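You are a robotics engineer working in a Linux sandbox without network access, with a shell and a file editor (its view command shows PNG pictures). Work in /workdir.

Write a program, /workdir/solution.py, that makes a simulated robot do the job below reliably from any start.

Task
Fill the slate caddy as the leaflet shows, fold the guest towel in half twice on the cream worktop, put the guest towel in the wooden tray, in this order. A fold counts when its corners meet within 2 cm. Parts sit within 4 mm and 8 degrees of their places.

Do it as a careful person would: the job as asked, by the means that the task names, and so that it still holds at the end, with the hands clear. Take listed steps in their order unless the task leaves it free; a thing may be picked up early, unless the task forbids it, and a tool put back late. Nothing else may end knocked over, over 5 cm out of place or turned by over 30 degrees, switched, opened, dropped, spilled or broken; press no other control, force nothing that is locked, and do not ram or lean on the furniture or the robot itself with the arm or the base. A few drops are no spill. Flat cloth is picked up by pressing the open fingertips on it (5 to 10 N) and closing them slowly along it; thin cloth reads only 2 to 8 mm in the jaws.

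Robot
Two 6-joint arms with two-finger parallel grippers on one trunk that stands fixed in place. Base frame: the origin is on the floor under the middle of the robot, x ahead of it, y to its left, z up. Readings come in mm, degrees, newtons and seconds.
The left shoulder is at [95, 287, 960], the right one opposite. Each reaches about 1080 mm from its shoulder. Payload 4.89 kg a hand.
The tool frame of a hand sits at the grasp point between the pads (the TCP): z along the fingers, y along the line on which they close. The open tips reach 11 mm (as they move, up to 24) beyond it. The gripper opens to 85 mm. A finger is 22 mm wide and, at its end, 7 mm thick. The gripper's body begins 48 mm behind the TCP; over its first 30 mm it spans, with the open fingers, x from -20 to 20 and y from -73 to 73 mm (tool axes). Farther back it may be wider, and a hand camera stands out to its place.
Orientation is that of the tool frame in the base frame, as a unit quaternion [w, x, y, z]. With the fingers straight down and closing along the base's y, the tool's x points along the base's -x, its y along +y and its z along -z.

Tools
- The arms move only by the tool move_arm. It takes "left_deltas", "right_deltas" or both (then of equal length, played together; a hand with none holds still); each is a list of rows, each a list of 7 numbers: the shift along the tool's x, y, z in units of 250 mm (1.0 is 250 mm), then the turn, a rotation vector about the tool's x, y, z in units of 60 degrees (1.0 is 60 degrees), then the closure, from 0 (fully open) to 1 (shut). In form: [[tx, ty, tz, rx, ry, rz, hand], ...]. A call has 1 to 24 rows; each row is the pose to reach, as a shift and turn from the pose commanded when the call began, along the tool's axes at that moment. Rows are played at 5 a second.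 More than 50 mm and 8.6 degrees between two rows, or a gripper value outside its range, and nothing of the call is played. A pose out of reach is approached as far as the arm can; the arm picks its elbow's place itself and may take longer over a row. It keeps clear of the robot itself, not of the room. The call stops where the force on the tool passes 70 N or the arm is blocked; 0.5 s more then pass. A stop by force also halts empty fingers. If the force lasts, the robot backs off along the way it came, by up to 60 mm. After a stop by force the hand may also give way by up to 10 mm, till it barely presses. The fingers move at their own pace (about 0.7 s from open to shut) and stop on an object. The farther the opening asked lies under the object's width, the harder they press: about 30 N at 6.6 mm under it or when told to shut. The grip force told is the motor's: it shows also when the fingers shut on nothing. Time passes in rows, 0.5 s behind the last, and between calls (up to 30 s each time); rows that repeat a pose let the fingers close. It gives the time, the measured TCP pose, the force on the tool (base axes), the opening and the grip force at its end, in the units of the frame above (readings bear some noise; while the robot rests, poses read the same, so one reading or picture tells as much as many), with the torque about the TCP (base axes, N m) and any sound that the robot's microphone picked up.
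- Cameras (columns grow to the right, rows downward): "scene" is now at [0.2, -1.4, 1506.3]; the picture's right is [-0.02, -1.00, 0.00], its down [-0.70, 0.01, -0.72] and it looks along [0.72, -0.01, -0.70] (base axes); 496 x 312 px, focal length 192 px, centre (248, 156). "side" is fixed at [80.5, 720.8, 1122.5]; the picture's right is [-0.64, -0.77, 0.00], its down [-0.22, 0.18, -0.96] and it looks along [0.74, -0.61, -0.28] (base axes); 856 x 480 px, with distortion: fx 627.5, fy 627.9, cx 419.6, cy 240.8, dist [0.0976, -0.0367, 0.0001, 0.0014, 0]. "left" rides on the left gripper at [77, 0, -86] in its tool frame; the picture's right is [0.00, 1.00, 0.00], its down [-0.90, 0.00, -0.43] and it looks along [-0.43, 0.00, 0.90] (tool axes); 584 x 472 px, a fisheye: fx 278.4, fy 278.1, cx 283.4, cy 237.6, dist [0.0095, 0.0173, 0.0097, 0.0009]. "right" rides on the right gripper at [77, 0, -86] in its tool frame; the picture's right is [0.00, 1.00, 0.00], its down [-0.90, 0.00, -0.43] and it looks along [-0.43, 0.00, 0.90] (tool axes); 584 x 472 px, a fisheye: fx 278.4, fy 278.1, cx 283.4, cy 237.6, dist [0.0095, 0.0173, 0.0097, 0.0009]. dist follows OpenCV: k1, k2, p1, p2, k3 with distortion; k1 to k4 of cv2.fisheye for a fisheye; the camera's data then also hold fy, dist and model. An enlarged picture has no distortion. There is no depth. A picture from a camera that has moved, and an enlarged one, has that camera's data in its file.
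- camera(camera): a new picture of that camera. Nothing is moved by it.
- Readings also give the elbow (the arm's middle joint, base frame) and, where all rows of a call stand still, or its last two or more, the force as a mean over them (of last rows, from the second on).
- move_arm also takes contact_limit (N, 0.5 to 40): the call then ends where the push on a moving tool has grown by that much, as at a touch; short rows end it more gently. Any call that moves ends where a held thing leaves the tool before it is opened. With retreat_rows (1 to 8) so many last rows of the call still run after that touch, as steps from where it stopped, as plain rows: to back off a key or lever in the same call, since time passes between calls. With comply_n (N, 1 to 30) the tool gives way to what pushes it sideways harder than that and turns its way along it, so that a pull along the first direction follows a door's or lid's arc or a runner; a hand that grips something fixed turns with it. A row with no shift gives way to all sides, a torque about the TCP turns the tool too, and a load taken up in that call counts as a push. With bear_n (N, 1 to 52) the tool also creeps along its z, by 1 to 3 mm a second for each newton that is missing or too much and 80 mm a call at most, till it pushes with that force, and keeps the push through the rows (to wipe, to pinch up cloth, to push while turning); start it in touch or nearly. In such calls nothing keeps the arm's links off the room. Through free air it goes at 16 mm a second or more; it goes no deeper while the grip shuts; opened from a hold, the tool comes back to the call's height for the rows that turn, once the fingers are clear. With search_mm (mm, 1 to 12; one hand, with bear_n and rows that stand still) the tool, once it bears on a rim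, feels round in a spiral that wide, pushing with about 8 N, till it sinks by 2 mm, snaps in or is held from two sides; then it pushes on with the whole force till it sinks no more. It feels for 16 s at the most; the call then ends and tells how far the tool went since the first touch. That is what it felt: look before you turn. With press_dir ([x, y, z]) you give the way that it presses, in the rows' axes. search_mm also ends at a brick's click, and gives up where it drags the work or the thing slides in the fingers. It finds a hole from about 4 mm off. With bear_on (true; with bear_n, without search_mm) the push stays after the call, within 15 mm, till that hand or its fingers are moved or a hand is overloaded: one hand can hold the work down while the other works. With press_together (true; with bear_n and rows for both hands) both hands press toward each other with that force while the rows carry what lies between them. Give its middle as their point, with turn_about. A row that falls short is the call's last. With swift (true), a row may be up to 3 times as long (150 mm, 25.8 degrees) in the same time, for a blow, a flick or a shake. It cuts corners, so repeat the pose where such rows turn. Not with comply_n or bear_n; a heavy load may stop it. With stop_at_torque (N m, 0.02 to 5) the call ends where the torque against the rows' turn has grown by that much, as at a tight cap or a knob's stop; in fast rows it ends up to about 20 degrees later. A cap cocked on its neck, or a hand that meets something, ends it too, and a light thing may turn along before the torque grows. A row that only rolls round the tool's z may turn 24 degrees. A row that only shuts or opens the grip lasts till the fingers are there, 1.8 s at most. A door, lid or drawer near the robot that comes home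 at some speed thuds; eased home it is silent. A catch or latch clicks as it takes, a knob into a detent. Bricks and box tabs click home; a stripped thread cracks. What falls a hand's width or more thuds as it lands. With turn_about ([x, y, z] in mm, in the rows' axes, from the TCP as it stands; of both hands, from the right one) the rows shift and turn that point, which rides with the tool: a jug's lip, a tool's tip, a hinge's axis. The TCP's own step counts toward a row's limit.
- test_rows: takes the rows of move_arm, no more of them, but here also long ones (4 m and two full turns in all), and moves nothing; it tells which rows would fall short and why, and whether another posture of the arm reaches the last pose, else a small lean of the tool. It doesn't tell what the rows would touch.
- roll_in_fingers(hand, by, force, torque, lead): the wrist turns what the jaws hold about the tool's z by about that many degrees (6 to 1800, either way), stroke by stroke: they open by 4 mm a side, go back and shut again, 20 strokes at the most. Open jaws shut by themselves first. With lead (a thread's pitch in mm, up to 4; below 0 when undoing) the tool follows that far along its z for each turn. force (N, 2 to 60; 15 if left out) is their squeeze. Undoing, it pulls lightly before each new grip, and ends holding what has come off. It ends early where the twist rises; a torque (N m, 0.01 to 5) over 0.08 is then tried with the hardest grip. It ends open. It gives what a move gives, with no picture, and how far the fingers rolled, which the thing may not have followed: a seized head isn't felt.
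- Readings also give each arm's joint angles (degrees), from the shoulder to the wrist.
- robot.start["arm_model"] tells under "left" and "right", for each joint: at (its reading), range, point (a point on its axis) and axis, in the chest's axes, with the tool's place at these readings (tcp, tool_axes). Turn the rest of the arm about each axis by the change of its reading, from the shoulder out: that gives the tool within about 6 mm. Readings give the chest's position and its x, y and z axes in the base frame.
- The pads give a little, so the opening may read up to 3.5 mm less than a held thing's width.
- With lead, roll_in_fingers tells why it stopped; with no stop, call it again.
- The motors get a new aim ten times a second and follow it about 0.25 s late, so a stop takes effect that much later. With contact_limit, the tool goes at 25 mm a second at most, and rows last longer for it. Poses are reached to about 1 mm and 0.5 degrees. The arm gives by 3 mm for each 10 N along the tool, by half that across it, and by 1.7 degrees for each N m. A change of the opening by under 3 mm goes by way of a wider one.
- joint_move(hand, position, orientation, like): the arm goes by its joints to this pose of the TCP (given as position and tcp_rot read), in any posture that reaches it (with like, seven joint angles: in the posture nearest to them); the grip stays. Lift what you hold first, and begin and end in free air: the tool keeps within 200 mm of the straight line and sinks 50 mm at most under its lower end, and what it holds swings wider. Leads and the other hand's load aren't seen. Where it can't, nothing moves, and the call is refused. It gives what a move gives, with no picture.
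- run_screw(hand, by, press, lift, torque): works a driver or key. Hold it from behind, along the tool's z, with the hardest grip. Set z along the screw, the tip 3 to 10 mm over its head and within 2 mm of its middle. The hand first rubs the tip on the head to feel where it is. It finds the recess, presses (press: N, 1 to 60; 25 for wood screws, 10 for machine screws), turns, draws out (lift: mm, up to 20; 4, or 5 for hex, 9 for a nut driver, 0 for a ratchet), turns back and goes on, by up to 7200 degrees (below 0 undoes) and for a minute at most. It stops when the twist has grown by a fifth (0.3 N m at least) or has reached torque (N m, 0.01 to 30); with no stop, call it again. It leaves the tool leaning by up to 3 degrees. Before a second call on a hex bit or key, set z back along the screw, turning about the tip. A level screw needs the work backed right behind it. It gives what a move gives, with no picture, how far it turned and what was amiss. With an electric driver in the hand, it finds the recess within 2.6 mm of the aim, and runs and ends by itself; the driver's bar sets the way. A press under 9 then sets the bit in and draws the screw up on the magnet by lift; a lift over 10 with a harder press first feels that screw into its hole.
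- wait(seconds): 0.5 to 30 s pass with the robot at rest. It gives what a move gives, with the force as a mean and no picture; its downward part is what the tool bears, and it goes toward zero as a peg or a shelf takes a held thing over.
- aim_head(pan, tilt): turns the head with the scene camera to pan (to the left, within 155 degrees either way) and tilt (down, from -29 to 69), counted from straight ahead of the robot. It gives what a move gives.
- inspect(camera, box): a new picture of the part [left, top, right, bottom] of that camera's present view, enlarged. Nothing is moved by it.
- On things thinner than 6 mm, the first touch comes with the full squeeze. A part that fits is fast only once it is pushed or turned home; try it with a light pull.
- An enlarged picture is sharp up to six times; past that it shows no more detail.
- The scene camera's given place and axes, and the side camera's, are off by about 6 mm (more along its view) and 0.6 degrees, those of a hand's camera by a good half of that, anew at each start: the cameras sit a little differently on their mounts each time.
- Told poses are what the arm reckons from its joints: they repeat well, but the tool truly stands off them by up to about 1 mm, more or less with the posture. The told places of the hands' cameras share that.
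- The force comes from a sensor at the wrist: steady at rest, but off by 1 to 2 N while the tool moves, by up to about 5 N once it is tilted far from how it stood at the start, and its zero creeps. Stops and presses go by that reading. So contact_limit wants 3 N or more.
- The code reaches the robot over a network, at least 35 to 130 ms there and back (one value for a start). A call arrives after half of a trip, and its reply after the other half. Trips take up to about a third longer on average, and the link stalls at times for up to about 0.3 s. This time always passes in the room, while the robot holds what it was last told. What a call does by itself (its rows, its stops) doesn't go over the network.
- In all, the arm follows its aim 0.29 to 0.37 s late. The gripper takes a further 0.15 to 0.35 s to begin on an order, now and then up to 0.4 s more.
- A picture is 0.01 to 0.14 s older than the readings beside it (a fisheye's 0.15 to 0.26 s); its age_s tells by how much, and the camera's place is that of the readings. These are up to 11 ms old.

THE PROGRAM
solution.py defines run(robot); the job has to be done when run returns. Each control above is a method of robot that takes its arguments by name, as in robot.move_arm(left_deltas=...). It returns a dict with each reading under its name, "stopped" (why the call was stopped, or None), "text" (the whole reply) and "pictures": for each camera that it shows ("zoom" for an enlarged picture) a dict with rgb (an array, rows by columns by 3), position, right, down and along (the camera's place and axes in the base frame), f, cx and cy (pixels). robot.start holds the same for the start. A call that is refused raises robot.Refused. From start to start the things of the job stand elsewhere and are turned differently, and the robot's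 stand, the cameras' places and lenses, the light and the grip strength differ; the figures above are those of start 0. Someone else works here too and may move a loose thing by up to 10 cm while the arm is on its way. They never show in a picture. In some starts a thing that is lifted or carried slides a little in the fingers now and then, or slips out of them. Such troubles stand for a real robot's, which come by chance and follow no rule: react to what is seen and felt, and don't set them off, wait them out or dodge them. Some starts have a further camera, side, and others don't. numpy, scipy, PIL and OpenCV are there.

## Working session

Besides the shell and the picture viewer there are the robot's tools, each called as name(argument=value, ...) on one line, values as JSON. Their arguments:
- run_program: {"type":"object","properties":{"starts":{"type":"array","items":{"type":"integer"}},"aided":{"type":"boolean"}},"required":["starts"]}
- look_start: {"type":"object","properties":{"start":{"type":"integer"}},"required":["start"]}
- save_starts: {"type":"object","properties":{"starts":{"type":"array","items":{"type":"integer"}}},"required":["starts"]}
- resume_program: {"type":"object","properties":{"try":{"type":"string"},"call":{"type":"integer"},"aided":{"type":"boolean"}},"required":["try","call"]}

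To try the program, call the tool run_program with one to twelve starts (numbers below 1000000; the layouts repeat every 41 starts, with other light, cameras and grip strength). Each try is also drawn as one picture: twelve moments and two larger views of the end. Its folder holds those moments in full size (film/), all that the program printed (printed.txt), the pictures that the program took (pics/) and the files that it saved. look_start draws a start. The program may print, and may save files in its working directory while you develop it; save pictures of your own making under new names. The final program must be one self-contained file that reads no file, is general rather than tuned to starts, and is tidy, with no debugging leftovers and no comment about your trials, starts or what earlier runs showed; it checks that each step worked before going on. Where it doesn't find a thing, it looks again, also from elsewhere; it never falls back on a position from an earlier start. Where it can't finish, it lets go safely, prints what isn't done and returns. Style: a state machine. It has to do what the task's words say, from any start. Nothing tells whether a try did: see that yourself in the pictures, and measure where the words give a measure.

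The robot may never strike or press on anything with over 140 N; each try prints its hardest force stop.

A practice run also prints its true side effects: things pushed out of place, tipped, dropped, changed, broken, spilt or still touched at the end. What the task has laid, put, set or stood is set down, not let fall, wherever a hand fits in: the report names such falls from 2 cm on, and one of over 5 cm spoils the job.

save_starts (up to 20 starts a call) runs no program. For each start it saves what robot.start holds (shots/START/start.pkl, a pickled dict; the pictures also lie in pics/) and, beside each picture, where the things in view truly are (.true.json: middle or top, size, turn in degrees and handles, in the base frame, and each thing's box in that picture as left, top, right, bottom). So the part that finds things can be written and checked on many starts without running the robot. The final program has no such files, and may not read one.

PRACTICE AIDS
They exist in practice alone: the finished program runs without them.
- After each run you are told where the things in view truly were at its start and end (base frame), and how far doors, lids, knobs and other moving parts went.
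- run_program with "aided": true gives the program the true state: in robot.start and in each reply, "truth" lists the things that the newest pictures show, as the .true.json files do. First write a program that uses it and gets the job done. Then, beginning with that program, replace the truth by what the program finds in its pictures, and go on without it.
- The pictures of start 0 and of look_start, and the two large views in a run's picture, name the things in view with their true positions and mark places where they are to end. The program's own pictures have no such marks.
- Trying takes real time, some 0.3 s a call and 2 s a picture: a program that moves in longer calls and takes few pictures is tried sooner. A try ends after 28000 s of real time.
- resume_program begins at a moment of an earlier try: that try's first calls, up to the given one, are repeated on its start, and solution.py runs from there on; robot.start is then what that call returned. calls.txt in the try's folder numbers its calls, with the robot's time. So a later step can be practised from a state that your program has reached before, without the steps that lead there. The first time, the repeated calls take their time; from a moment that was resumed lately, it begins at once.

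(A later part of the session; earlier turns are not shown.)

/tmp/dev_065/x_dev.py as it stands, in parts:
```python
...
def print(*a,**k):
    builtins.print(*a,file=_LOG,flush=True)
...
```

run_program(starts=[126,127,128,129,130,131,132,133,134,135,136,137])

```text
start 126: the program ran to its end; ended at 607 s after 361 calls; force stops 0; side effects: none; picture: runs/071_start126/film.png
truly, at the start (base frame, mm): slate caddy middle [844.0, 64.0, 753.0], turned -94.0 degrees; mini shampoo middle [722.0, 154.0, 780.0], turned 134.0 degrees; mini conditioner middle [760.0, 229.0, 780.0], turned 160.0 degrees; mini lotion middle [665.0, 252.0, 780.0], turned 143.0 degrees; mini shower gel middle [649.0, 387.0, 780.0], turned -124.0 degrees; guest soap middle [948.0, 362.0, 770.0], turned -130.0 degrees; dental kit middle [742.0, 360.0, 782.0], turned -39.0 degrees; guest towel middle [829.0, -149.0, 762.0], its own corners [[830.0, -58.0, 743.0], [794.0, -192.0, 743.0], [808.0, -278.0, 748.0], [888.0, -78.0, 744.0]], 26% lying open; cream worktop top [955.0, -100.0, 740.0], turned -90.0 degrees; towel tray top [770.0, -435.0, 746.0], turned -90.0 degrees; wooden tray middle [770.0, -435.0, 751.0], turned -90.0 degrees
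truly, at the end (base frame, mm): slate caddy middle [842.0, 65.0, 753.0], turned -94.0 degrees; mini shampoo middle [733.0, 72.0, 786.0], turned 130.0 degrees; mini conditioner middle [775.0, 69.0, 786.0], turned 141.0 degrees; mini lotion middle [821.0, 67.0, 786.0], turned 124.0 degrees; mini shower gel middle [863.0, 64.0, 786.0], turned -158.0 degrees; guest soap middle [906.0, 61.0, 776.0], turned -94.0 degrees; dental kit middle [952.0, 57.0, 788.0], turned -94.0 degrees; guest towel middle [768.0, -426.0, 759.0], its own corners [[669.0, -363.0, 755.0], [665.0, -370.0, 749.0], [671.0, -359.0, 766.0], [665.0, -362.0, 761.0]], 27% lying open; cream worktop top [955.0, -100.0, 740.0], turned -90.0 degrees; towel tray top [770.0, -435.0, 746.0], turned -90.0 degrees

start 127: the program ran to its end; ended at 550 s after 306 calls; force stops 0; side effects: none; picture: runs/071_start127/film.png
truly, at the start (base frame, mm): slate caddy middle [760.0, 241.0, 753.0], turned -99.0 degrees; mini shampoo middle [743.0, 537.0, 780.0], turned 57.0 degrees; mini conditioner middle [727.0, 596.0, 780.0], turned -145.0 degrees; mini lotion middle [920.0, 449.0, 780.0], turned -66.0 degrees; mini shower gel middle [785.0, 404.0, 780.0], turned -120.0 degrees; guest soap middle [699.0, 376.0, 770.0], turned -136.0 degrees; dental kit middle [857.0, 388.0, 782.0], turned -133.0 degrees; guest towel middle [797.0, 33.0, 761.0], its own corners [[800.0, 125.0, 743.0], [758.0, -7.0, 743.0], [785.0, -109.0, 763.0], [862.0, 99.0, 744.0]], 27% lying open; cream worktop top [955.0, 0.0, 740.0], turned -90.0 degrees; towel tray top [770.0, -335.0, 746.0], turned -90.0 degrees; wooden tray middle [770.0, -335.0, 751.0], turned -90.0 degrees
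truly, at the end (base frame, mm): slate caddy middle [760.0, 241.0, 753.0], turned -99.0 degrees; mini shampoo middle [652.0, 258.0, 786.0], turned 34.0 degrees; mini conditioner middle [695.0, 251.0, 786.0], turned 146.0 degrees; mini lotion middle [739.0, 245.0, 786.0], turned -90.0 degrees; mini shower gel middle [783.0, 237.0, 786.0], turned -143.0 degrees; guest soap middle [824.0, 231.0, 776.0], turned -99.0 degrees; dental kit middle [870.0, 224.0, 788.0], turned -99.0 degrees; guest towel middle [771.0, -334.0, 758.0], its own corners [[670.0, -275.0, 755.0], [668.0, -278.0, 749.0], [667.0, -282.0, 767.0], [670.0, -268.0, 761.0]], 27% lying open; cream worktop top [955.0, 0.0, 740.0], turned -90.0 degrees; towel tray top [770.0, -335.0, 746.0], turned -90.0 degrees

start 128: the program ran to its end; ended at 728 s after 404 calls; force stops 0; side effects: none; picture: runs/071_start128/film.png
truly, at the start (base frame, mm): slate caddy middle [815.0, 215.0, 753.0], turned 87.0 degrees; mini shampoo middle [722.0, 499.0, 780.0], turned -5.0 degrees; mini conditioner middle [652.0, 340.0, 780.0], turned 126.0 degrees; mini lotion middle [906.0, 527.0, 780.0], turned 138.0 degrees; mini shower gel middle [798.0, 444.0, 780.0], turned 70.0 degrees; guest soap middle [810.0, 387.0, 770.0], turned 37.0 degrees; dental kit middle [714.0, 315.0, 782.0], turned 58.0 degrees; guest towel middle [790.0, -9.0, 762.0], its own corners [[831.0, 74.0, 743.0], [738.0, -29.0, 743.0], [711.0, -116.0, 752.0], [871.0, 23.0, 744.0]], 26% lying open; cream worktop top [955.0, 50.0, 740.0], turned -90.0 degrees; towel tray top [770.0, -285.0, 746.0], turned -90.0 degrees; wooden tray middle [770.0, -285.0, 751.0], turned -90.0 degrees
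truly, at the end (base frame, mm): slate caddy middle [818.0, 216.0, 753.0], turned 86.0 degrees; mini shampoo middle [928.0, 209.0, 786.0], turned -24.0 degrees; mini conditioner middle [885.0, 212.0, 786.0], turned 122.0 degrees; mini lotion middle [840.0, 215.0, 786.0], turned 120.0 degrees; mini shower gel middle [796.0, 218.0, 786.0], turned -107.0 degrees; guest soap middle [753.0, 220.0, 776.0], turned 86.0 degrees; dental kit middle [708.0, 223.0, 788.0], turned 88.0 degrees; guest towel middle [774.0, -285.0, 761.0], its own corners [[667.0, -236.0, 749.0], [670.0, -230.0, 754.0], [675.0, -219.0, 757.0], [673.0, -230.0, 769.0]], 25% lying open; cream worktop top [955.0, 50.0, 740.0], turned -90.0 degrees; towel tray top [770.0, -285.0, 746.0], turned -90.0 degrees
carry_part: stopped in row 8 (left hand): the held thing left the tool; the commanded pose is now the measured one

start 129: the program ran to its end; ended at 499 s after 289 calls; force stops 0; side effects: none; picture: runs/071_start129/film.png
truly, at the start (base frame, mm): slate caddy middle [814.0, 269.0, 753.0], turned -89.0 degrees; mini shampoo middle [866.0, 183.0, 780.0], turned 47.0 degrees; mini conditioner middle [955.0, 395.0, 780.0], turned 149.0 degrees; mini lotion middle [797.0, 382.0, 780.0], turned 28.0 degrees; mini shower gel middle [850.0, 381.0, 780.0], turned 24.0 degrees; guest soap middle [841.0, 450.0, 770.0], turned -165.0 degrees; dental kit middle [736.0, 406.0, 782.0], turned 33.0 degrees; guest towel middle [852.0, -66.0, 761.0], its own corners [[906.0, 10.0, 743.0], [798.0, -78.0, 743.0], [761.0, -160.0, 749.0], [939.0, -43.0, 743.0]], 26% lying open; cream worktop top [1005.0, 0.0, 740.0], turned -90.0 degrees; towel tray top [820.0, -335.0, 746.0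], turned -90.0 degrees; wooden tray middle [820.0, -335.0, 751.0], turned -90.0 degrees
truly, at the end (base frame, mm): slate caddy middle [812.0, 270.0, 753.0], turned -89.0 degrees; mini shampoo middle [703.0, 267.0, 786.0], turned 49.0 degrees; mini conditioner middle [746.0, 269.0, 786.0], turned 150.0 degrees; mini lotion middle [790.0, 270.0, 786.0], turned 30.0 degrees; mini shower gel middle [834.0, 270.0, 786.0], turned 25.0 degrees; guest soap middle [876.0, 271.0, 776.0], turned -89.0 degrees; dental kit middle [923.0, 273.0, 788.0], turned 92.0 degrees; guest towel middle [823.0, -331.0, 759.0], its own corners [[722.0, -274.0, 755.0], [716.0, -278.0, 749.0], [719.0, -276.0, 767.0], [724.0, -267.0, 761.0]], 26% lying open; cream worktop top [1005.0, 0.0, 740.0], turned -90.0 degrees; towel tray top [820.0, -335.0, 746.0], turned -90.0 degrees

start 130: the program ran to its end; ended at 533 s after 304 calls; force stops 0; side effects: none; picture: runs/071_start130/film.png
truly, at the start (base frame, mm): slate caddy middle [795.0, 320.0, 753.0], turned -80.0 degrees; mini shampoo middle [960.0, 515.0, 780.0], turned -41.0 degrees; mini conditioner middle [872.0, 189.0, 780.0], turned -74.0 degrees; mini lotion middle [804.0, 540.0, 780.0], turned -41.0 degrees; mini shower gel middle [720.0, 480.0, 780.0], turned -122.0 degrees; guest soap middle [676.0, 423.0, 770.0], turned -172.0 degrees; dental kit middle [829.0, 473.0, 782.0], turned 101.0 degrees; guest towel middle [819.0, 3.0, 762.0], its own corners [[832.0, 89.0, 743.0], [781.0, -35.0, 743.0], [801.0, -138.0, 759.0], [877.0, 63.0, 743.0]], 25% lying open; cream worktop top [955.0, 50.0, 740.0], turned -90.0 degrees; towel tray top [770.0, -285.0, 746.0], turned -90.0 degrees; wooden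 tray middle [770.0, -285.0, 751.0], turned -90.0 degrees
truly, at the end (base frame, mm): slate caddy middle [797.0, 321.0, 753.0], turned -80.0 degrees; mini shampoo middle [690.0, 302.0, 786.0], turned -61.0 degrees; mini conditioner middle [733.0, 309.0, 786.0], turned -80.0 degrees; mini lotion middle [776.0, 317.0, 786.0], turned -60.0 degrees; mini shower gel middle [818.0, 324.0, 786.0], turned -127.0 degrees; guest soap middle [861.0, 331.0, 776.0], turned 100.0 degrees; dental kit middle [907.0, 340.0, 788.0], turned 100.0 degrees; guest towel middle [775.0, -278.0, 759.0], its own corners [[672.0, -229.0, 755.0], [667.0, -233.0, 749.0], [671.0, -222.0, 766.0], [670.0, -222.0, 760.0]], 27% lying open; cream worktop top [955.0, 50.0, 740.0], turned -90.0 degrees; towel tray top [770.0, -285.0, 746.0], turned -90.0 degrees

start 131: the program ran to its end; ended at 516 s after 301 calls; force stops 0; side effects: none; picture: runs/071_start131/film.png
truly, at the start (base frame, mm): slate caddy middle [722.0, 284.0, 753.0], turned -3.0 degrees; mini shampoo middle [871.0, 163.0, 780.0], turned 110.0 degrees; mini conditioner middle [799.0, 482.0, 780.0], turned -150.0 degrees; mini lotion middle [747.0, 456.0, 780.0], turned 162.0 degrees; mini shower gel middle [934.0, 459.0, 780.0], turned -119.0 degrees; guest soap middle [822.0, 331.0, 770.0], turned -175.0 degrees; dental kit middle [866.0, 266.0, 782.0], turned 25.0 degrees; guest towel middle [822.0, -31.0, 762.0], its own corners [[892.0, 26.0, 743.0], [769.0, -35.0, 743.0], [716.0, -103.0, 746.0], [917.0, -21.0, 748.0]], 25% lying open; cream worktop top [955.0, 0.0, 740.0], turned -90.0 degrees; towel tray top [770.0, -335.0, 746.0], turned -90.0 degrees; wooden tray middle [770.0,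 -335.0, 751.0], turned -90.0 degrees
truly, at the end (base frame, mm): slate caddy middle [722.0, 282.0, 753.0], turned -3.0 degrees; mini shampoo middle [716.0, 172.0, 786.0], turned 61.0 degrees; mini conditioner middle [717.0, 216.0, 786.0], turned 131.0 degrees; mini lotion middle [721.0, 260.0, 786.0], turned -172.0 degrees; mini shower gel middle [723.0, 303.0, 786.0], turned -63.0 degrees; guest soap middle [726.0, 346.0, 776.0], turned -3.0 degrees; dental kit middle [729.0, 392.0, 788.0], turned 176.0 degrees; guest towel middle [774.0, -331.0, 759.0], its own corners [[672.0, -277.0, 755.0], [666.0, -282.0, 749.0], [669.0, -281.0, 767.0], [673.0, -271.0, 760.0]], 26% lying open; cream worktop top [955.0, 0.0, 740.0], turned -90.0 degrees; towel tray top [770.0, -335.0, 746.0], turned -90.0 degrees; leaflet middle [1072.0, 123.0, 873.0], turned -109.0 degrees

start 132: the program ran to its end; ended at 638 s after 359 calls; force stops 0; side effects: none; picture: runs/071_start132/film.png
truly, at the start (base frame, mm): slate caddy middle [778.0, 229.0, 753.0], turned 88.0 degrees; mini shampoo middle [940.0, 436.0, 780.0], turned 70.0 degrees; mini conditioner middle [693.0, 522.0, 780.0], turned -79.0 degrees; mini lotion middle [776.0, 335.0, 780.0], turned -47.0 degrees; mini shower gel middle [834.0, 493.0, 780.0], turned 15.0 degrees; guest soap middle [670.0, 443.0, 770.0], turned -32.0 degrees; dental kit middle [681.0, 317.0, 782.0], turned 142.0 degrees; guest towel middle [789.0, -63.0, 761.0], its own corners [[842.0, 8.0, 743.0], [734.0, -73.0, 743.0], [695.0, -152.0, 749.0], [874.0, -42.0, 744.0]], 26% lying open; cream worktop top [955.0, 0.0, 740.0], turned -90.0 degrees; towel tray top [770.0, -335.0, 746.0], turned -90.0 degrees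; wooden tray middle [770.0, -335.0, 751.0], turned -90.0 degrees
truly, at the end (base frame, mm): slate caddy middle [780.0, 230.0, 753.0], turned 88.0 degrees; mini shampoo middle [889.0, 226.0, 786.0], turned 54.0 degrees; mini conditioner middle [845.0, 228.0, 786.0], turned -95.0 degrees; mini lotion middle [802.0, 229.0, 786.0], turned -49.0 degrees; mini shower gel middle [759.0, 231.0, 786.0], turned -2.0 degrees; guest soap middle [715.0, 232.0, 776.0], turned -93.0 degrees; dental kit middle [670.0, 234.0, 788.0], turned 88.0 degrees; guest towel middle [772.0, -334.0, 758.0], its own corners [[672.0, -277.0, 769.0], [676.0, -266.0, 760.0], [671.0, -270.0, 754.0], [666.0, -274.0, 749.0]], 27% lying open; cream worktop top [955.0, 0.0, 740.0], turned -90.0 degrees; towel tray top [770.0, -335.0, 746.0], turned -90.0 degrees

start 133: the program ran to its end; ended at 629 s after 375 calls; force stops 0; side effects: none; picture: runs/071_start133/film.png
truly, at the start (base frame, mm): slate caddy middle [826.0, 204.0, 753.0], turned 103.0 degrees; mini shampoo middle [727.0, 418.0, 780.0], turned 136.0 degrees; mini conditioner middle [902.0, 509.0, 780.0], turned -134.0 degrees; mini lotion middle [759.0, 562.0, 780.0], turned 3.0 degrees; mini shower gel middle [714.0, 361.0, 780.0], turned 135.0 degrees; guest soap middle [843.0, 438.0, 770.0], turned -29.0 degrees; dental kit middle [822.0, 572.0, 782.0], turned -11.0 degrees; guest towel middle [794.0, -16.0, 761.0], its own corners [[830.0, 69.0, 743.0], [746.0, -40.0, 743.0], [725.0, -128.0, 750.0], [876.0, 27.0, 744.0]], 26% lying open; cream worktop top [955.0, 0.0, 740.0], turned -90.0 degrees; towel tray top [770.0, -335.0, 746.0], turned -90.0 degrees; wooden tray middle [770.0, -335.0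, 751.0], turned -90.0 degrees
truly, at the end (base frame, mm): slate caddy middle [826.0, 204.0, 753.0], turned 103.0 degrees; mini shampoo middle [933.0, 229.0, 786.0], turned 120.0 degrees; mini conditioner middle [890.0, 219.0, 786.0], turned -152.0 degrees; mini lotion middle [847.0, 209.0, 786.0], turned -13.0 degrees; mini shower gel middle [805.0, 199.0, 786.0], turned 102.0 degrees; guest soap middle [763.0, 190.0, 776.0], turned -77.0 degrees; dental kit middle [718.0, 178.0, 788.0], turned -77.0 degrees; guest towel middle [773.0, -330.0, 760.0], its own corners [[666.0, -284.0, 749.0], [673.0, -278.0, 754.0], [669.0, -268.0, 760.0], [671.0, -276.0, 766.0]], 26% lying open; cream worktop top [955.0, 0.0, 740.0], turned -90.0 degrees; towel tray top [770.0, -335.0, 746.0], turned -90.0 degrees

start 134: the program ran to its end; ended at 694 s after 410 calls; force stops 0; side effects: none; picture: runs/071_start134/film.png
truly, at the start (base frame, mm): slate caddy middle [874.0, 134.0, 753.0], turned 73.0 degrees; mini shampoo middle [969.0, 391.0, 780.0], turned -163.0 degrees; mini conditioner middle [714.0, 283.0, 780.0], turned -98.0 degrees; mini lotion middle [826.0, 435.0, 780.0], turned -119.0 degrees; mini shower gel middle [832.0, 258.0, 780.0], turned -31.0 degrees; guest soap middle [914.0, 276.0, 770.0], turned -2.0 degrees; dental kit middle [818.0, 347.0, 782.0], turned -152.0 degrees; guest towel middle [805.0, -170.0, 762.0], its own corners [[823.0, -87.0, 743.0], [763.0, -207.0, 743.0], [763.0, -294.0, 750.0], [872.0, -113.0, 744.0]], 26% lying open; cream worktop top [1005.0, -100.0, 740.0], turned -90.0 degrees; towel tray top [820.0, -435.0, 746.0], turned -90.0 degrees; wooden tray middle [820.0, -435.0, 751.0], turned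 -90.0 degrees
truly, at the end (base frame, mm): slate caddy middle [876.0, 133.0, 753.0], turned 73.0 degrees; mini shampoo middle [981.0, 100.0, 786.0], turned 180.0 degrees; mini conditioner middle [938.0, 113.0, 786.0], turned -115.0 degrees; mini lotion middle [897.0, 127.0, 786.0], turned -151.0 degrees; mini shower gel middle [855.0, 140.0, 786.0], turned -48.0 degrees; guest soap middle [813.0, 153.0, 776.0], turned -107.0 degrees; dental kit middle [770.0, 166.0, 788.0], turned -108.0 degrees; guest towel middle [821.0, -427.0, 759.0], its own corners [[716.0, -375.0, 768.0], [717.0, -368.0, 760.0], [720.0, -368.0, 754.0], [715.0, -372.0, 749.0]], 27% lying open; cream worktop top [1005.0, -100.0, 740.0], turned -90.0 degrees; towel tray top [820.0, -435.0, 746.0], turned -90.0 degrees

start 135: the program ran to its end; ended at 488 s after 299 calls; force stops 0; side effects: none; picture: runs/071_start135/film.png
truly, at the start (base frame, mm): slate caddy middle [858.0, 205.0, 753.0], turned -99.0 degrees; mini shampoo middle [760.0, 488.0, 780.0], turned 178.0 degrees; mini conditioner middle [944.0, 458.0, 780.0], turned -61.0 degrees; mini lotion middle [870.0, 465.0, 780.0], turned -77.0 degrees; mini shower gel middle [734.0, 406.0, 780.0], turned 39.0 degrees; guest soap middle [753.0, 327.0, 770.0], turned -96.0 degrees; dental kit middle [863.0, 354.0, 782.0], turned -97.0 degrees; guest towel middle [788.0, -55.0, 762.0], its own corners [[807.0, 28.0, 743.0], [744.0, -89.0, 743.0], [740.0, -176.0, 748.0], [855.0, -1.0, 744.0]], 26% lying open; cream worktop top [1005.0, 0.0, 740.0], turned -90.0 degrees; towel tray top [820.0, -335.0, 746.0], turned -90.0 degrees; wooden tray middle [820.0, -335.0, 751.0], turned -90.0 degrees
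truly, at the end (base frame, mm): slate caddy middle [858.0, 205.0, 753.0], turned -99.0 degrees; mini shampoo middle [750.0, 223.0, 786.0], turned 159.0 degrees; mini conditioner middle [794.0, 216.0, 786.0], turned -86.0 degrees; mini lotion middle [837.0, 209.0, 786.0], turned -103.0 degrees; mini shower gel middle [880.0, 201.0, 786.0], turned 15.0 degrees; guest soap middle [922.0, 194.0, 776.0], turned -99.0 degrees; dental kit middle [968.0, 187.0, 788.0], turned -100.0 degrees; guest towel middle [826.0, -333.0, 759.0], its own corners [[720.0, -284.0, 755.0], [717.0, -283.0, 749.0], [721.0, -283.0, 767.0], [725.0, -272.0, 761.0]], 26% lying open; cream worktop top [1005.0, 0.0, 740.0], turned -90.0 degrees; towel tray top [820.0, -335.0, 746.0], turned -90.0 degrees

start 136: the program ran to its end; ended at 682 s after 411 calls; force stops 0; side effects: none; picture: runs/071_start136/film.png
truly, at the start (base frame, mm): slate caddy middle [780.0, 352.0, 753.0], turned -94.0 degrees; mini shampoo middle [806.0, 435.0, 780.0], turned -40.0 degrees; mini conditioner middle [724.0, 449.0, 780.0], turned 7.0 degrees; mini lotion middle [728.0, 503.0, 780.0], turned 7.0 degrees; mini shower gel middle [880.0, 542.0, 780.0], turned 170.0 degrees; guest soap middle [804.0, 658.0, 770.0], turned -169.0 degrees; dental kit middle [847.0, 195.0, 782.0], turned 20.0 degrees; guest towel middle [815.0, 99.0, 761.0], its own corners [[824.0, 208.0, 743.0], [772.0, 65.0, 743.0], [773.0, -31.0, 743.0], [879.0, 164.0, 743.0]], 27% lying open; cream worktop top [955.0, 100.0, 740.0], turned -90.0 degrees; towel tray top [770.0, -235.0, 746.0], turned -90.0 degrees; wooden tray middle [770.0, -235.0, 751.0], turned -90.0 degrees
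truly, at the end (base frame, mm): slate caddy middle [777.0, 353.0, 753.0], turned -93.0 degrees; mini shampoo middle [668.0, 359.0, 786.0], turned -44.0 degrees; mini conditioner middle [712.0, 357.0, 786.0], turned 3.0 degrees; mini lotion middle [756.0, 354.0, 786.0], turned -27.0 degrees; mini shower gel middle [800.0, 351.0, 786.0], turned 166.0 degrees; guest soap middle [842.0, 349.0, 776.0], turned 86.0 degrees; dental kit middle [888.0, 347.0, 788.0], turned 86.0 degrees; guest towel middle [769.0, -232.0, 759.0], its own corners [[665.0, -176.0, 755.0], [666.0, -181.0, 749.0], [662.0, -183.0, 767.0], [663.0, -171.0, 760.0]], 26% lying open; cream worktop top [955.0, 100.0, 740.0], turned -90.0 degrees; towel tray top [770.0, -235.0, 746.0], turned -90.0 degrees

start 137: the program ran to its end; ended at 491 s after 279 calls; force stops 0; side effects: none; picture: runs/071_start137/film.png
truly, at the start (base frame, mm): slate caddy middle [824.0, 88.0, 753.0], turned 88.0 degrees; mini shampoo middle [722.0, 207.0, 780.0], turned -19.0 degrees; mini conditioner middle [878.0, 224.0, 780.0], turned -119.0 degrees; mini lotion middle [722.0, 456.0, 780.0], turned 75.0 degrees; mini shower gel middle [812.0, 236.0, 780.0], turned 109.0 degrees; guest soap middle [700.0, 316.0, 770.0], turned -165.0 degrees; dental kit middle [797.0, 383.0, 782.0], turned 9.0 degrees; guest towel middle [794.0, -116.0, 761.0], its own corners [[830.0, -31.0, 743.0], [746.0, -140.0, 743.0], [725.0, -228.0, 750.0], [876.0, -73.0, 744.0]], 26% lying open; cream worktop top [955.0, -100.0, 740.0], turned -90.0 degrees; towel tray top [770.0, -435.0, 746.0], turned -90.0 degrees; wooden tray middle [770.0, -435.0, 751.0], turned -90.0 degrees
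truly, at the end (base frame, mm): slate caddy middle [824.0, 88.0, 753.0], turned 88.0 degrees; mini shampoo middle [934.0, 85.0, 786.0], turned -37.0 degrees; mini conditioner middle [890.0, 86.0, 786.0], turned -136.0 degrees; mini lotion middle [846.0, 88.0, 786.0], turned 43.0 degrees; mini shower gel middle [802.0, 89.0, 786.0], turned 92.0 degrees; guest soap middle [758.0, 91.0, 776.0], turned -92.0 degrees; dental kit middle [713.0, 92.0, 788.0], turned 88.0 degrees; guest towel middle [771.0, -431.0, 759.0], its own corners [[669.0, -373.0, 754.0], [667.0, -376.0, 749.0], [665.0, -381.0, 767.0], [668.0, -368.0, 762.0]], 26% lying open; cream worktop top [955.0, -100.0, 740.0], turned -90.0 degrees; towel tray top [770.0, -435.0, 746.0], turned -90.0 degrees
```

```bash
cd /workdir; ls runs/071_start126 | head -20; cat > /tmp/meas.py <<'E'
import numpy as np, itertools
# start: caddy xy, turn; shampoo, conditioner, lotion, gel, soap(+turn), kit(+turn); towel middle; corners; tray
D={
126:((842,65),-94,[(733,72,786),(775,69,786),(821,67,786),(863,64,786),(906,61,776),(952,57,788)],(-94,-94),(768,-426),[[669,-363,755],[665,-370,749],[671,-359,766],[665,-362,761]],(770,-435)),
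127:((760,241),-99,[(652,258,786),(695,251,786),(739,245,786),(783,237,786),(824,231,776),(870,224,788)],(-99,-99),(771,-334),[[670,-275,755],[668,-278,749],[667,-282,767],[670,-268,761]],(770,-335)),
128:((818,216),86,[(928,209,786),(885,212,786),(840,215,786),(796,218,786),(753,220,776),(708,223,788)],(86,88),(774,-285),[[667,-236,749],[670,-230,754],[675,-219,757],[673,-230,769]],(770,-285)),
129:((812,270),-89,[(703,267,786),(746,269,786),(790,270,786),(834,270,786),(876,271,776),(923,273,788)],(-89,92),(823,-331),[[722,-274,755],[716,-278,749],[719,-276,767],[724,-267,761]],(820,-335)),
130:((797,321),-80,[(690,302,786),(733,309,786),(776,317,786),(818,324,786),(861,331,776),(907,340,788)],(100,100),(775,-278),[[672,-229,755],[667,-233,749],[671,-222,766],[670,-222,760]],(770,-285)),
131:((722,282),-3,[(716,172,786),(717,216,786),(721,260,786),(723,303,786),(726,346,776),(729,392,788)],(-3,176),(774,-331),[[672,-277,755],[666,-282,749],[669,-281,767],[673,-271,760]],(770,-335)),
132:((780,230),88,[(889,226,786),(845,228,786),(802,229,786),(759,231,786),(715,232,776),(670,234,788)],(-93,88),(772,-334),[[672,-277,769],[676,-266,760],[671,-270,754],[666,-274,749]],(770,-335)),
133:((826,204),103,[(933,229,786),(890,219,786),(847,209,786),(805,199,786),(763,190,776),(718,178,788)],(-77,-77),(773,-330),[[666,-284,749],[673,-278,754],[669,-268,760],[671,-276,766]],(770,-335)),
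134:((876,133),73,[(981,100,786),(938,113,786),(897,127,786),(855,140,786),(813,153,776),(770,166,788)],(-107,-108),(821,-427),[[716,-375,768],[717,-368,760],[720,-368,754],[715,-372,749]],(820,-435)),
135:((858,205),-99,[(750,223,786),(794,216,786),(837,209,786),(880,201,786),(922,194,776),(968,187,788)],(-99,-100),(826,-333),[[720,-284,755],[717,-283,749],[721,-283,767],[725,-272,761]],(820,-335)),
136:((777,353),-93,[(668,359,786),(712,357,786),(756,354,786),(800,351,786),(842,349,776),(888,347,788)],(86,86),(769,-232),[[665,-176,755],[666,-181,749],[662,-183,767],[663,-171,760]],(770,-235)),
137:((824,88),88,[(934,85,786),(890,86,786),(846,88,786),(802,89,786),(758,91,776),(713,92,788)],(-92,88),(771,-431),[[669,-373,754],[667,-376,749],[665,-381,767],[668,-368,762]],(770,-435)),
}
L={}
for s,(c,t,P,T,m,C,tr) in D.items():
    a=np.radians(t); R=np.array([[np.cos(a),-np.sin(a)],[np.sin(a),np.cos(a)]])
    L[s]=(np.array(P)[:,:2]-c)@R
print('mean local places',np.mean(list(L.values()),axis=0).round(1).tolist())
nom=np.array([[0,-110],[0,-66],[0,-22],[0,22],[0,64],[0,110]])
for s,(c,t,P,T,m,C,tr) in D.items():
    C=np.array(C,float); pr=list(itertools.combinations(range(4),2))
    h=max(np.linalg.norm(C[i,:2]-C[j,:2]) for i,j in pr); d=max(np.linalg.norm(C[i]-C[j]) for i,j in pr)
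    cyc=[round(float(np.linalg.norm(C[i]-C[(i+1)%4])),1) for i in range(4)]
    print(s,'part off %.1f'%np.linalg.norm(L[s]-nom,axis=1).max(),'turn',max(abs((x-t+90)%180-90) for x in T),'corners level %.1f'%h,'3D %.1f'%d,'neighbours 3D',cyc,'towel-tray',np.subtract(m,tr))
E
python3 /tmp/meas.py; grep -n "def seat" -B3 -A8 dev/c_shapes.py; for s in 126 127 128 129 130 131 132 133 134 135 136 137; do echo "== $s: $(cat runs/071_start$s/printed.txt)"; done
```

```text
calls.txt
film
film.png
pics
printed.txt
solution.py
mean local places [[0.1, -109.5], [-0.1, -65.8], [-0.0, -21.6], [0.3, 21.9], [0.3, 64.9], [0.0, 110.9]]
126 part off 1.3 turn 0 corners level 12.5 3D 21.1 neighbours 3D [10.0, 21.1, 8.4, 7.3] towel-tray [-2  9]
127 part off 1.4 turn 0 corners level 14.3 3D 18.5 neighbours 3D [7.0, 18.5, 15.5, 9.2] towel-tray [1 1]
128 part off 1.3 turn 2 corners level 18.8 3D 21.7 neighbours 3D [8.4, 12.4, 16.4, 21.7] towel-tray [4 0]
129 part off 1.5 turn 1 corners level 13.6 3D 18.4 neighbours 3D [9.4, 18.4, 11.9, 9.4] towel-tray [3 4]
130 part off 1.7 turn 0 corners level 11.7 3D 20.6 neighbours 3D [8.8, 20.6, 6.1, 8.8] towel-tray [5 7]
131 part off 1.5 turn 1 corners level 13.0 3D 18.3 neighbours 3D [9.8, 18.3, 12.8, 7.9] towel-tray [4 4]
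132 part off 1.1 turn 1 corners level 12.8 3D 21.1 neighbours 3D [14.8, 8.8, 8.1, 21.1] towel-tray [2 1]
133 part off 1.5 turn 0 corners level 16.3 3D 19.6 neighbours 3D [10.5, 12.3, 10.2, 19.4] towel-tray [3 5]
134 part off 2.2 turn 1 corners level 8.1 3D 19.3 neighbours 3D [10.7, 6.7, 8.1, 19.3] towel-tray [1 8]
135 part off 1.6 turn 1 corners level 13.6 3D 18.4 neighbours 3D [6.8, 18.4, 13.2, 14.3] towel-tray [6 2]
136 part off 1.3 turn 1 corners level 12.0 3D 18.5 neighbours 3D [7.9, 18.5, 13.9, 7.3] towel-tray [-1  3]
137 part off 2.2 turn 0 corners level 13.3 3D 18.8 neighbours 3D [6.2, 18.8, 14.2, 9.5] towel-tray [1 4]
194-    def stances(self):
195-        return [np.eye(3)]
196-
197:    def seat(self, index):
198-        """Where the foot of a part belongs, counted from the slots, in its own axes."""
199-        return np.array([([x for x, _, _ in self.SLOTS] + list(self.HOLES))[index], 0, self.FLOOR])
200-
201-    def fill(self, seats):
202-        """Notes the parts that ride in it, given by their seats."""
203-        self.load = [copy(part) for part in seats.values()]
204-        for index, part in zip(seats, self.load):
205-            part.p, part.R = self.seat(index), np.eye(3)
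== 126: 
== 127: 
== 128: carry_part: stopped in row 8 (left hand): the held thing left the tool; the commanded pose is now the measured one
== 129: 
== 130: 
== 131: 
== 132: 
== 133: 
== 134: 
== 135: 
== 136: 
== 137: 
```

View /workdir/runs/071_start128/film.png

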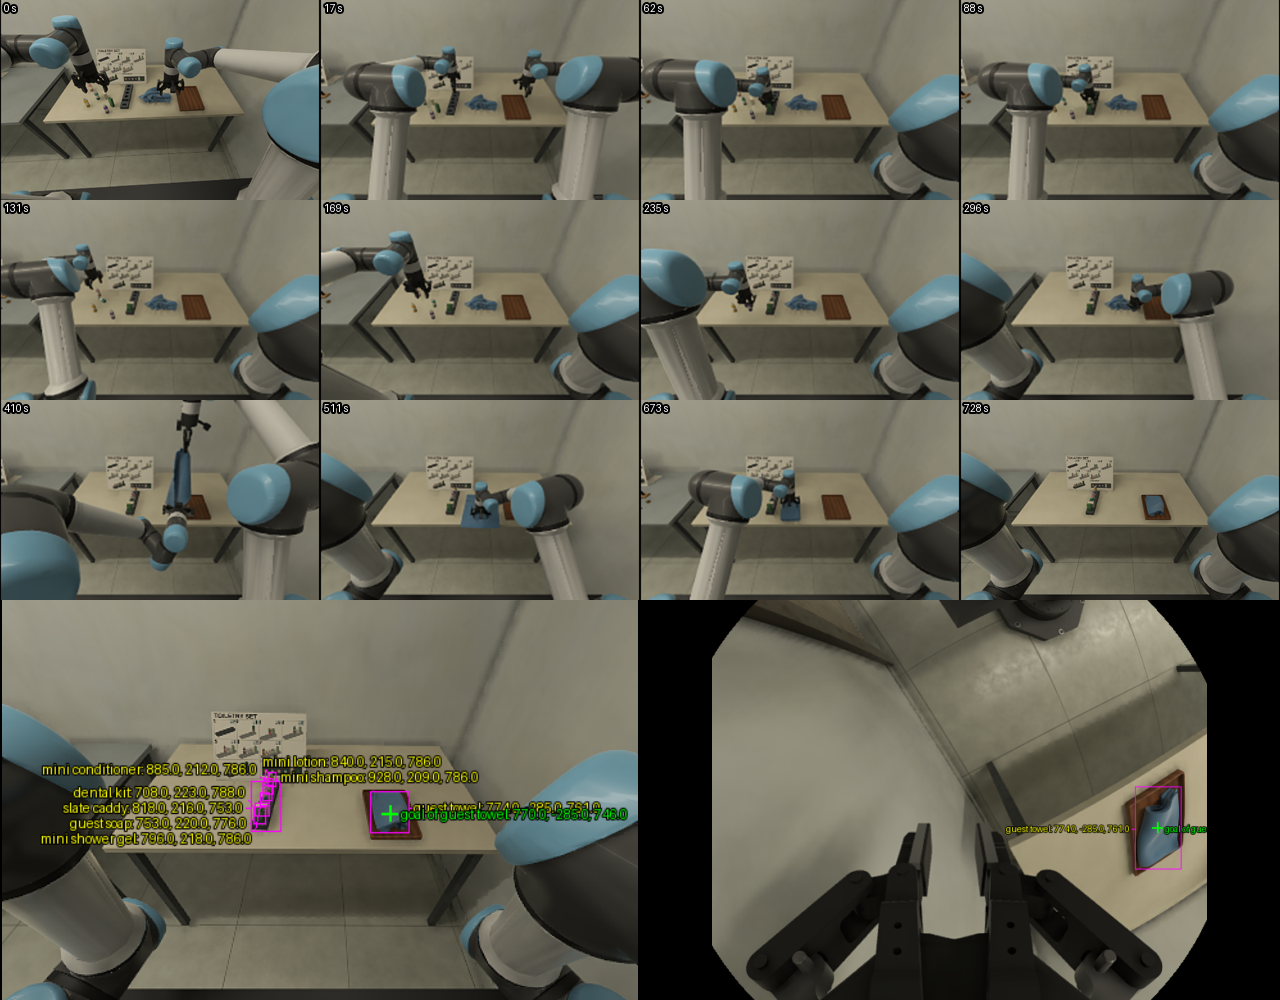

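```bash
cd /workdir; cat > /tmp/last.py <<'E'
import sys,glob,cv2,numpy as np
run=sys.argv[1]; back=int(sys.argv[2]); W=int(sys.argv[3]) if len(sys.argv)>3 else 400
ims=[]
for d in sorted(glob.glob(f'runs/{run}_start*')):
    z=sorted(glob.glob(d+'/pics/*zoom*.png'))
    im=cv2.imread(z[-back]); im=cv2.resize(im,(W,int(W*0.75)))
    cv2.putText(im,d.split('start')[1]+' '+z[-back].split('/')[-1][:4],(4,16),0,0.55,(0,255,255),1); ims.append(im)
while len(ims)%4: ims.append(ims[0]*0)
cv2.imwrite('out/m.png',np.vstack([np.hstack(ims[i:i+4]) for i in range(0,len(ims),4)]))
E
ls runs/071_start126/pics | tail -24; python3 /tmp/last.py 071 2
```

```text
381_zoom.json
381_zoom.png
382_zoom.json
382_zoom.png
383_zoom.json
383_zoom.png
390_zoom.json
390_zoom.png
392_zoom.json
392_zoom.png
398_zoom.json
398_zoom.png
399_zoom.json
399_zoom.png
400_zoom.json
400_zoom.png
401_zoom.json
401_zoom.png
403_zoom.json
403_zoom.png
404_zoom.json
404_zoom.png
405_zoom.json
405_zoom.png
```

View /workdir/out/m.png

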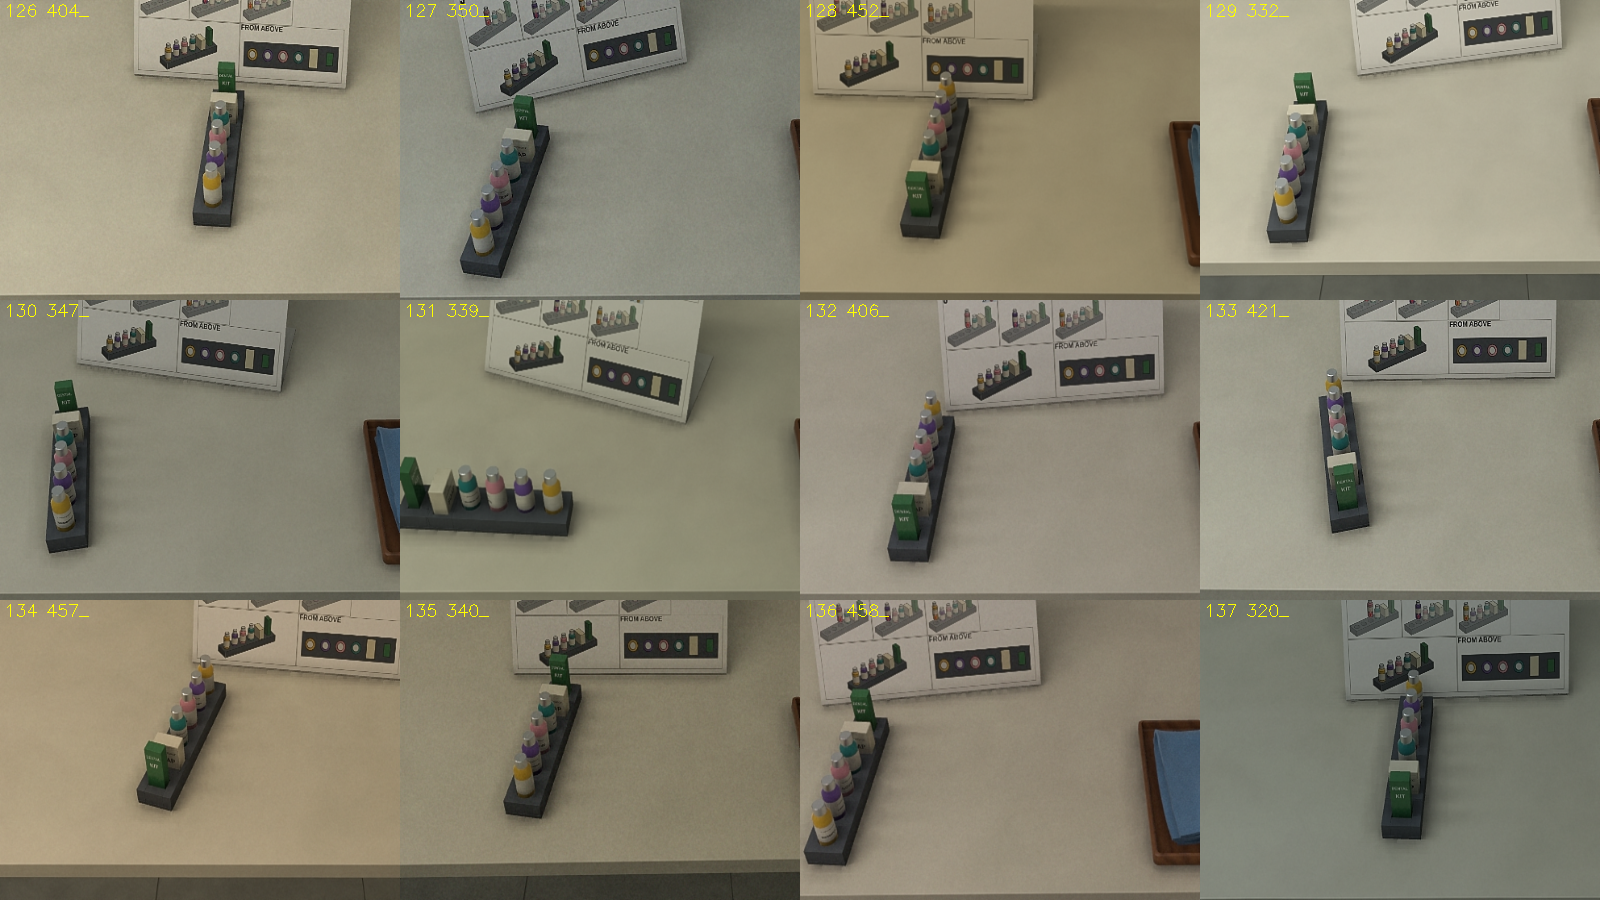

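```bash
cd /workdir; python3 /tmp/last.py 071 4
```

```text
(no output)
```

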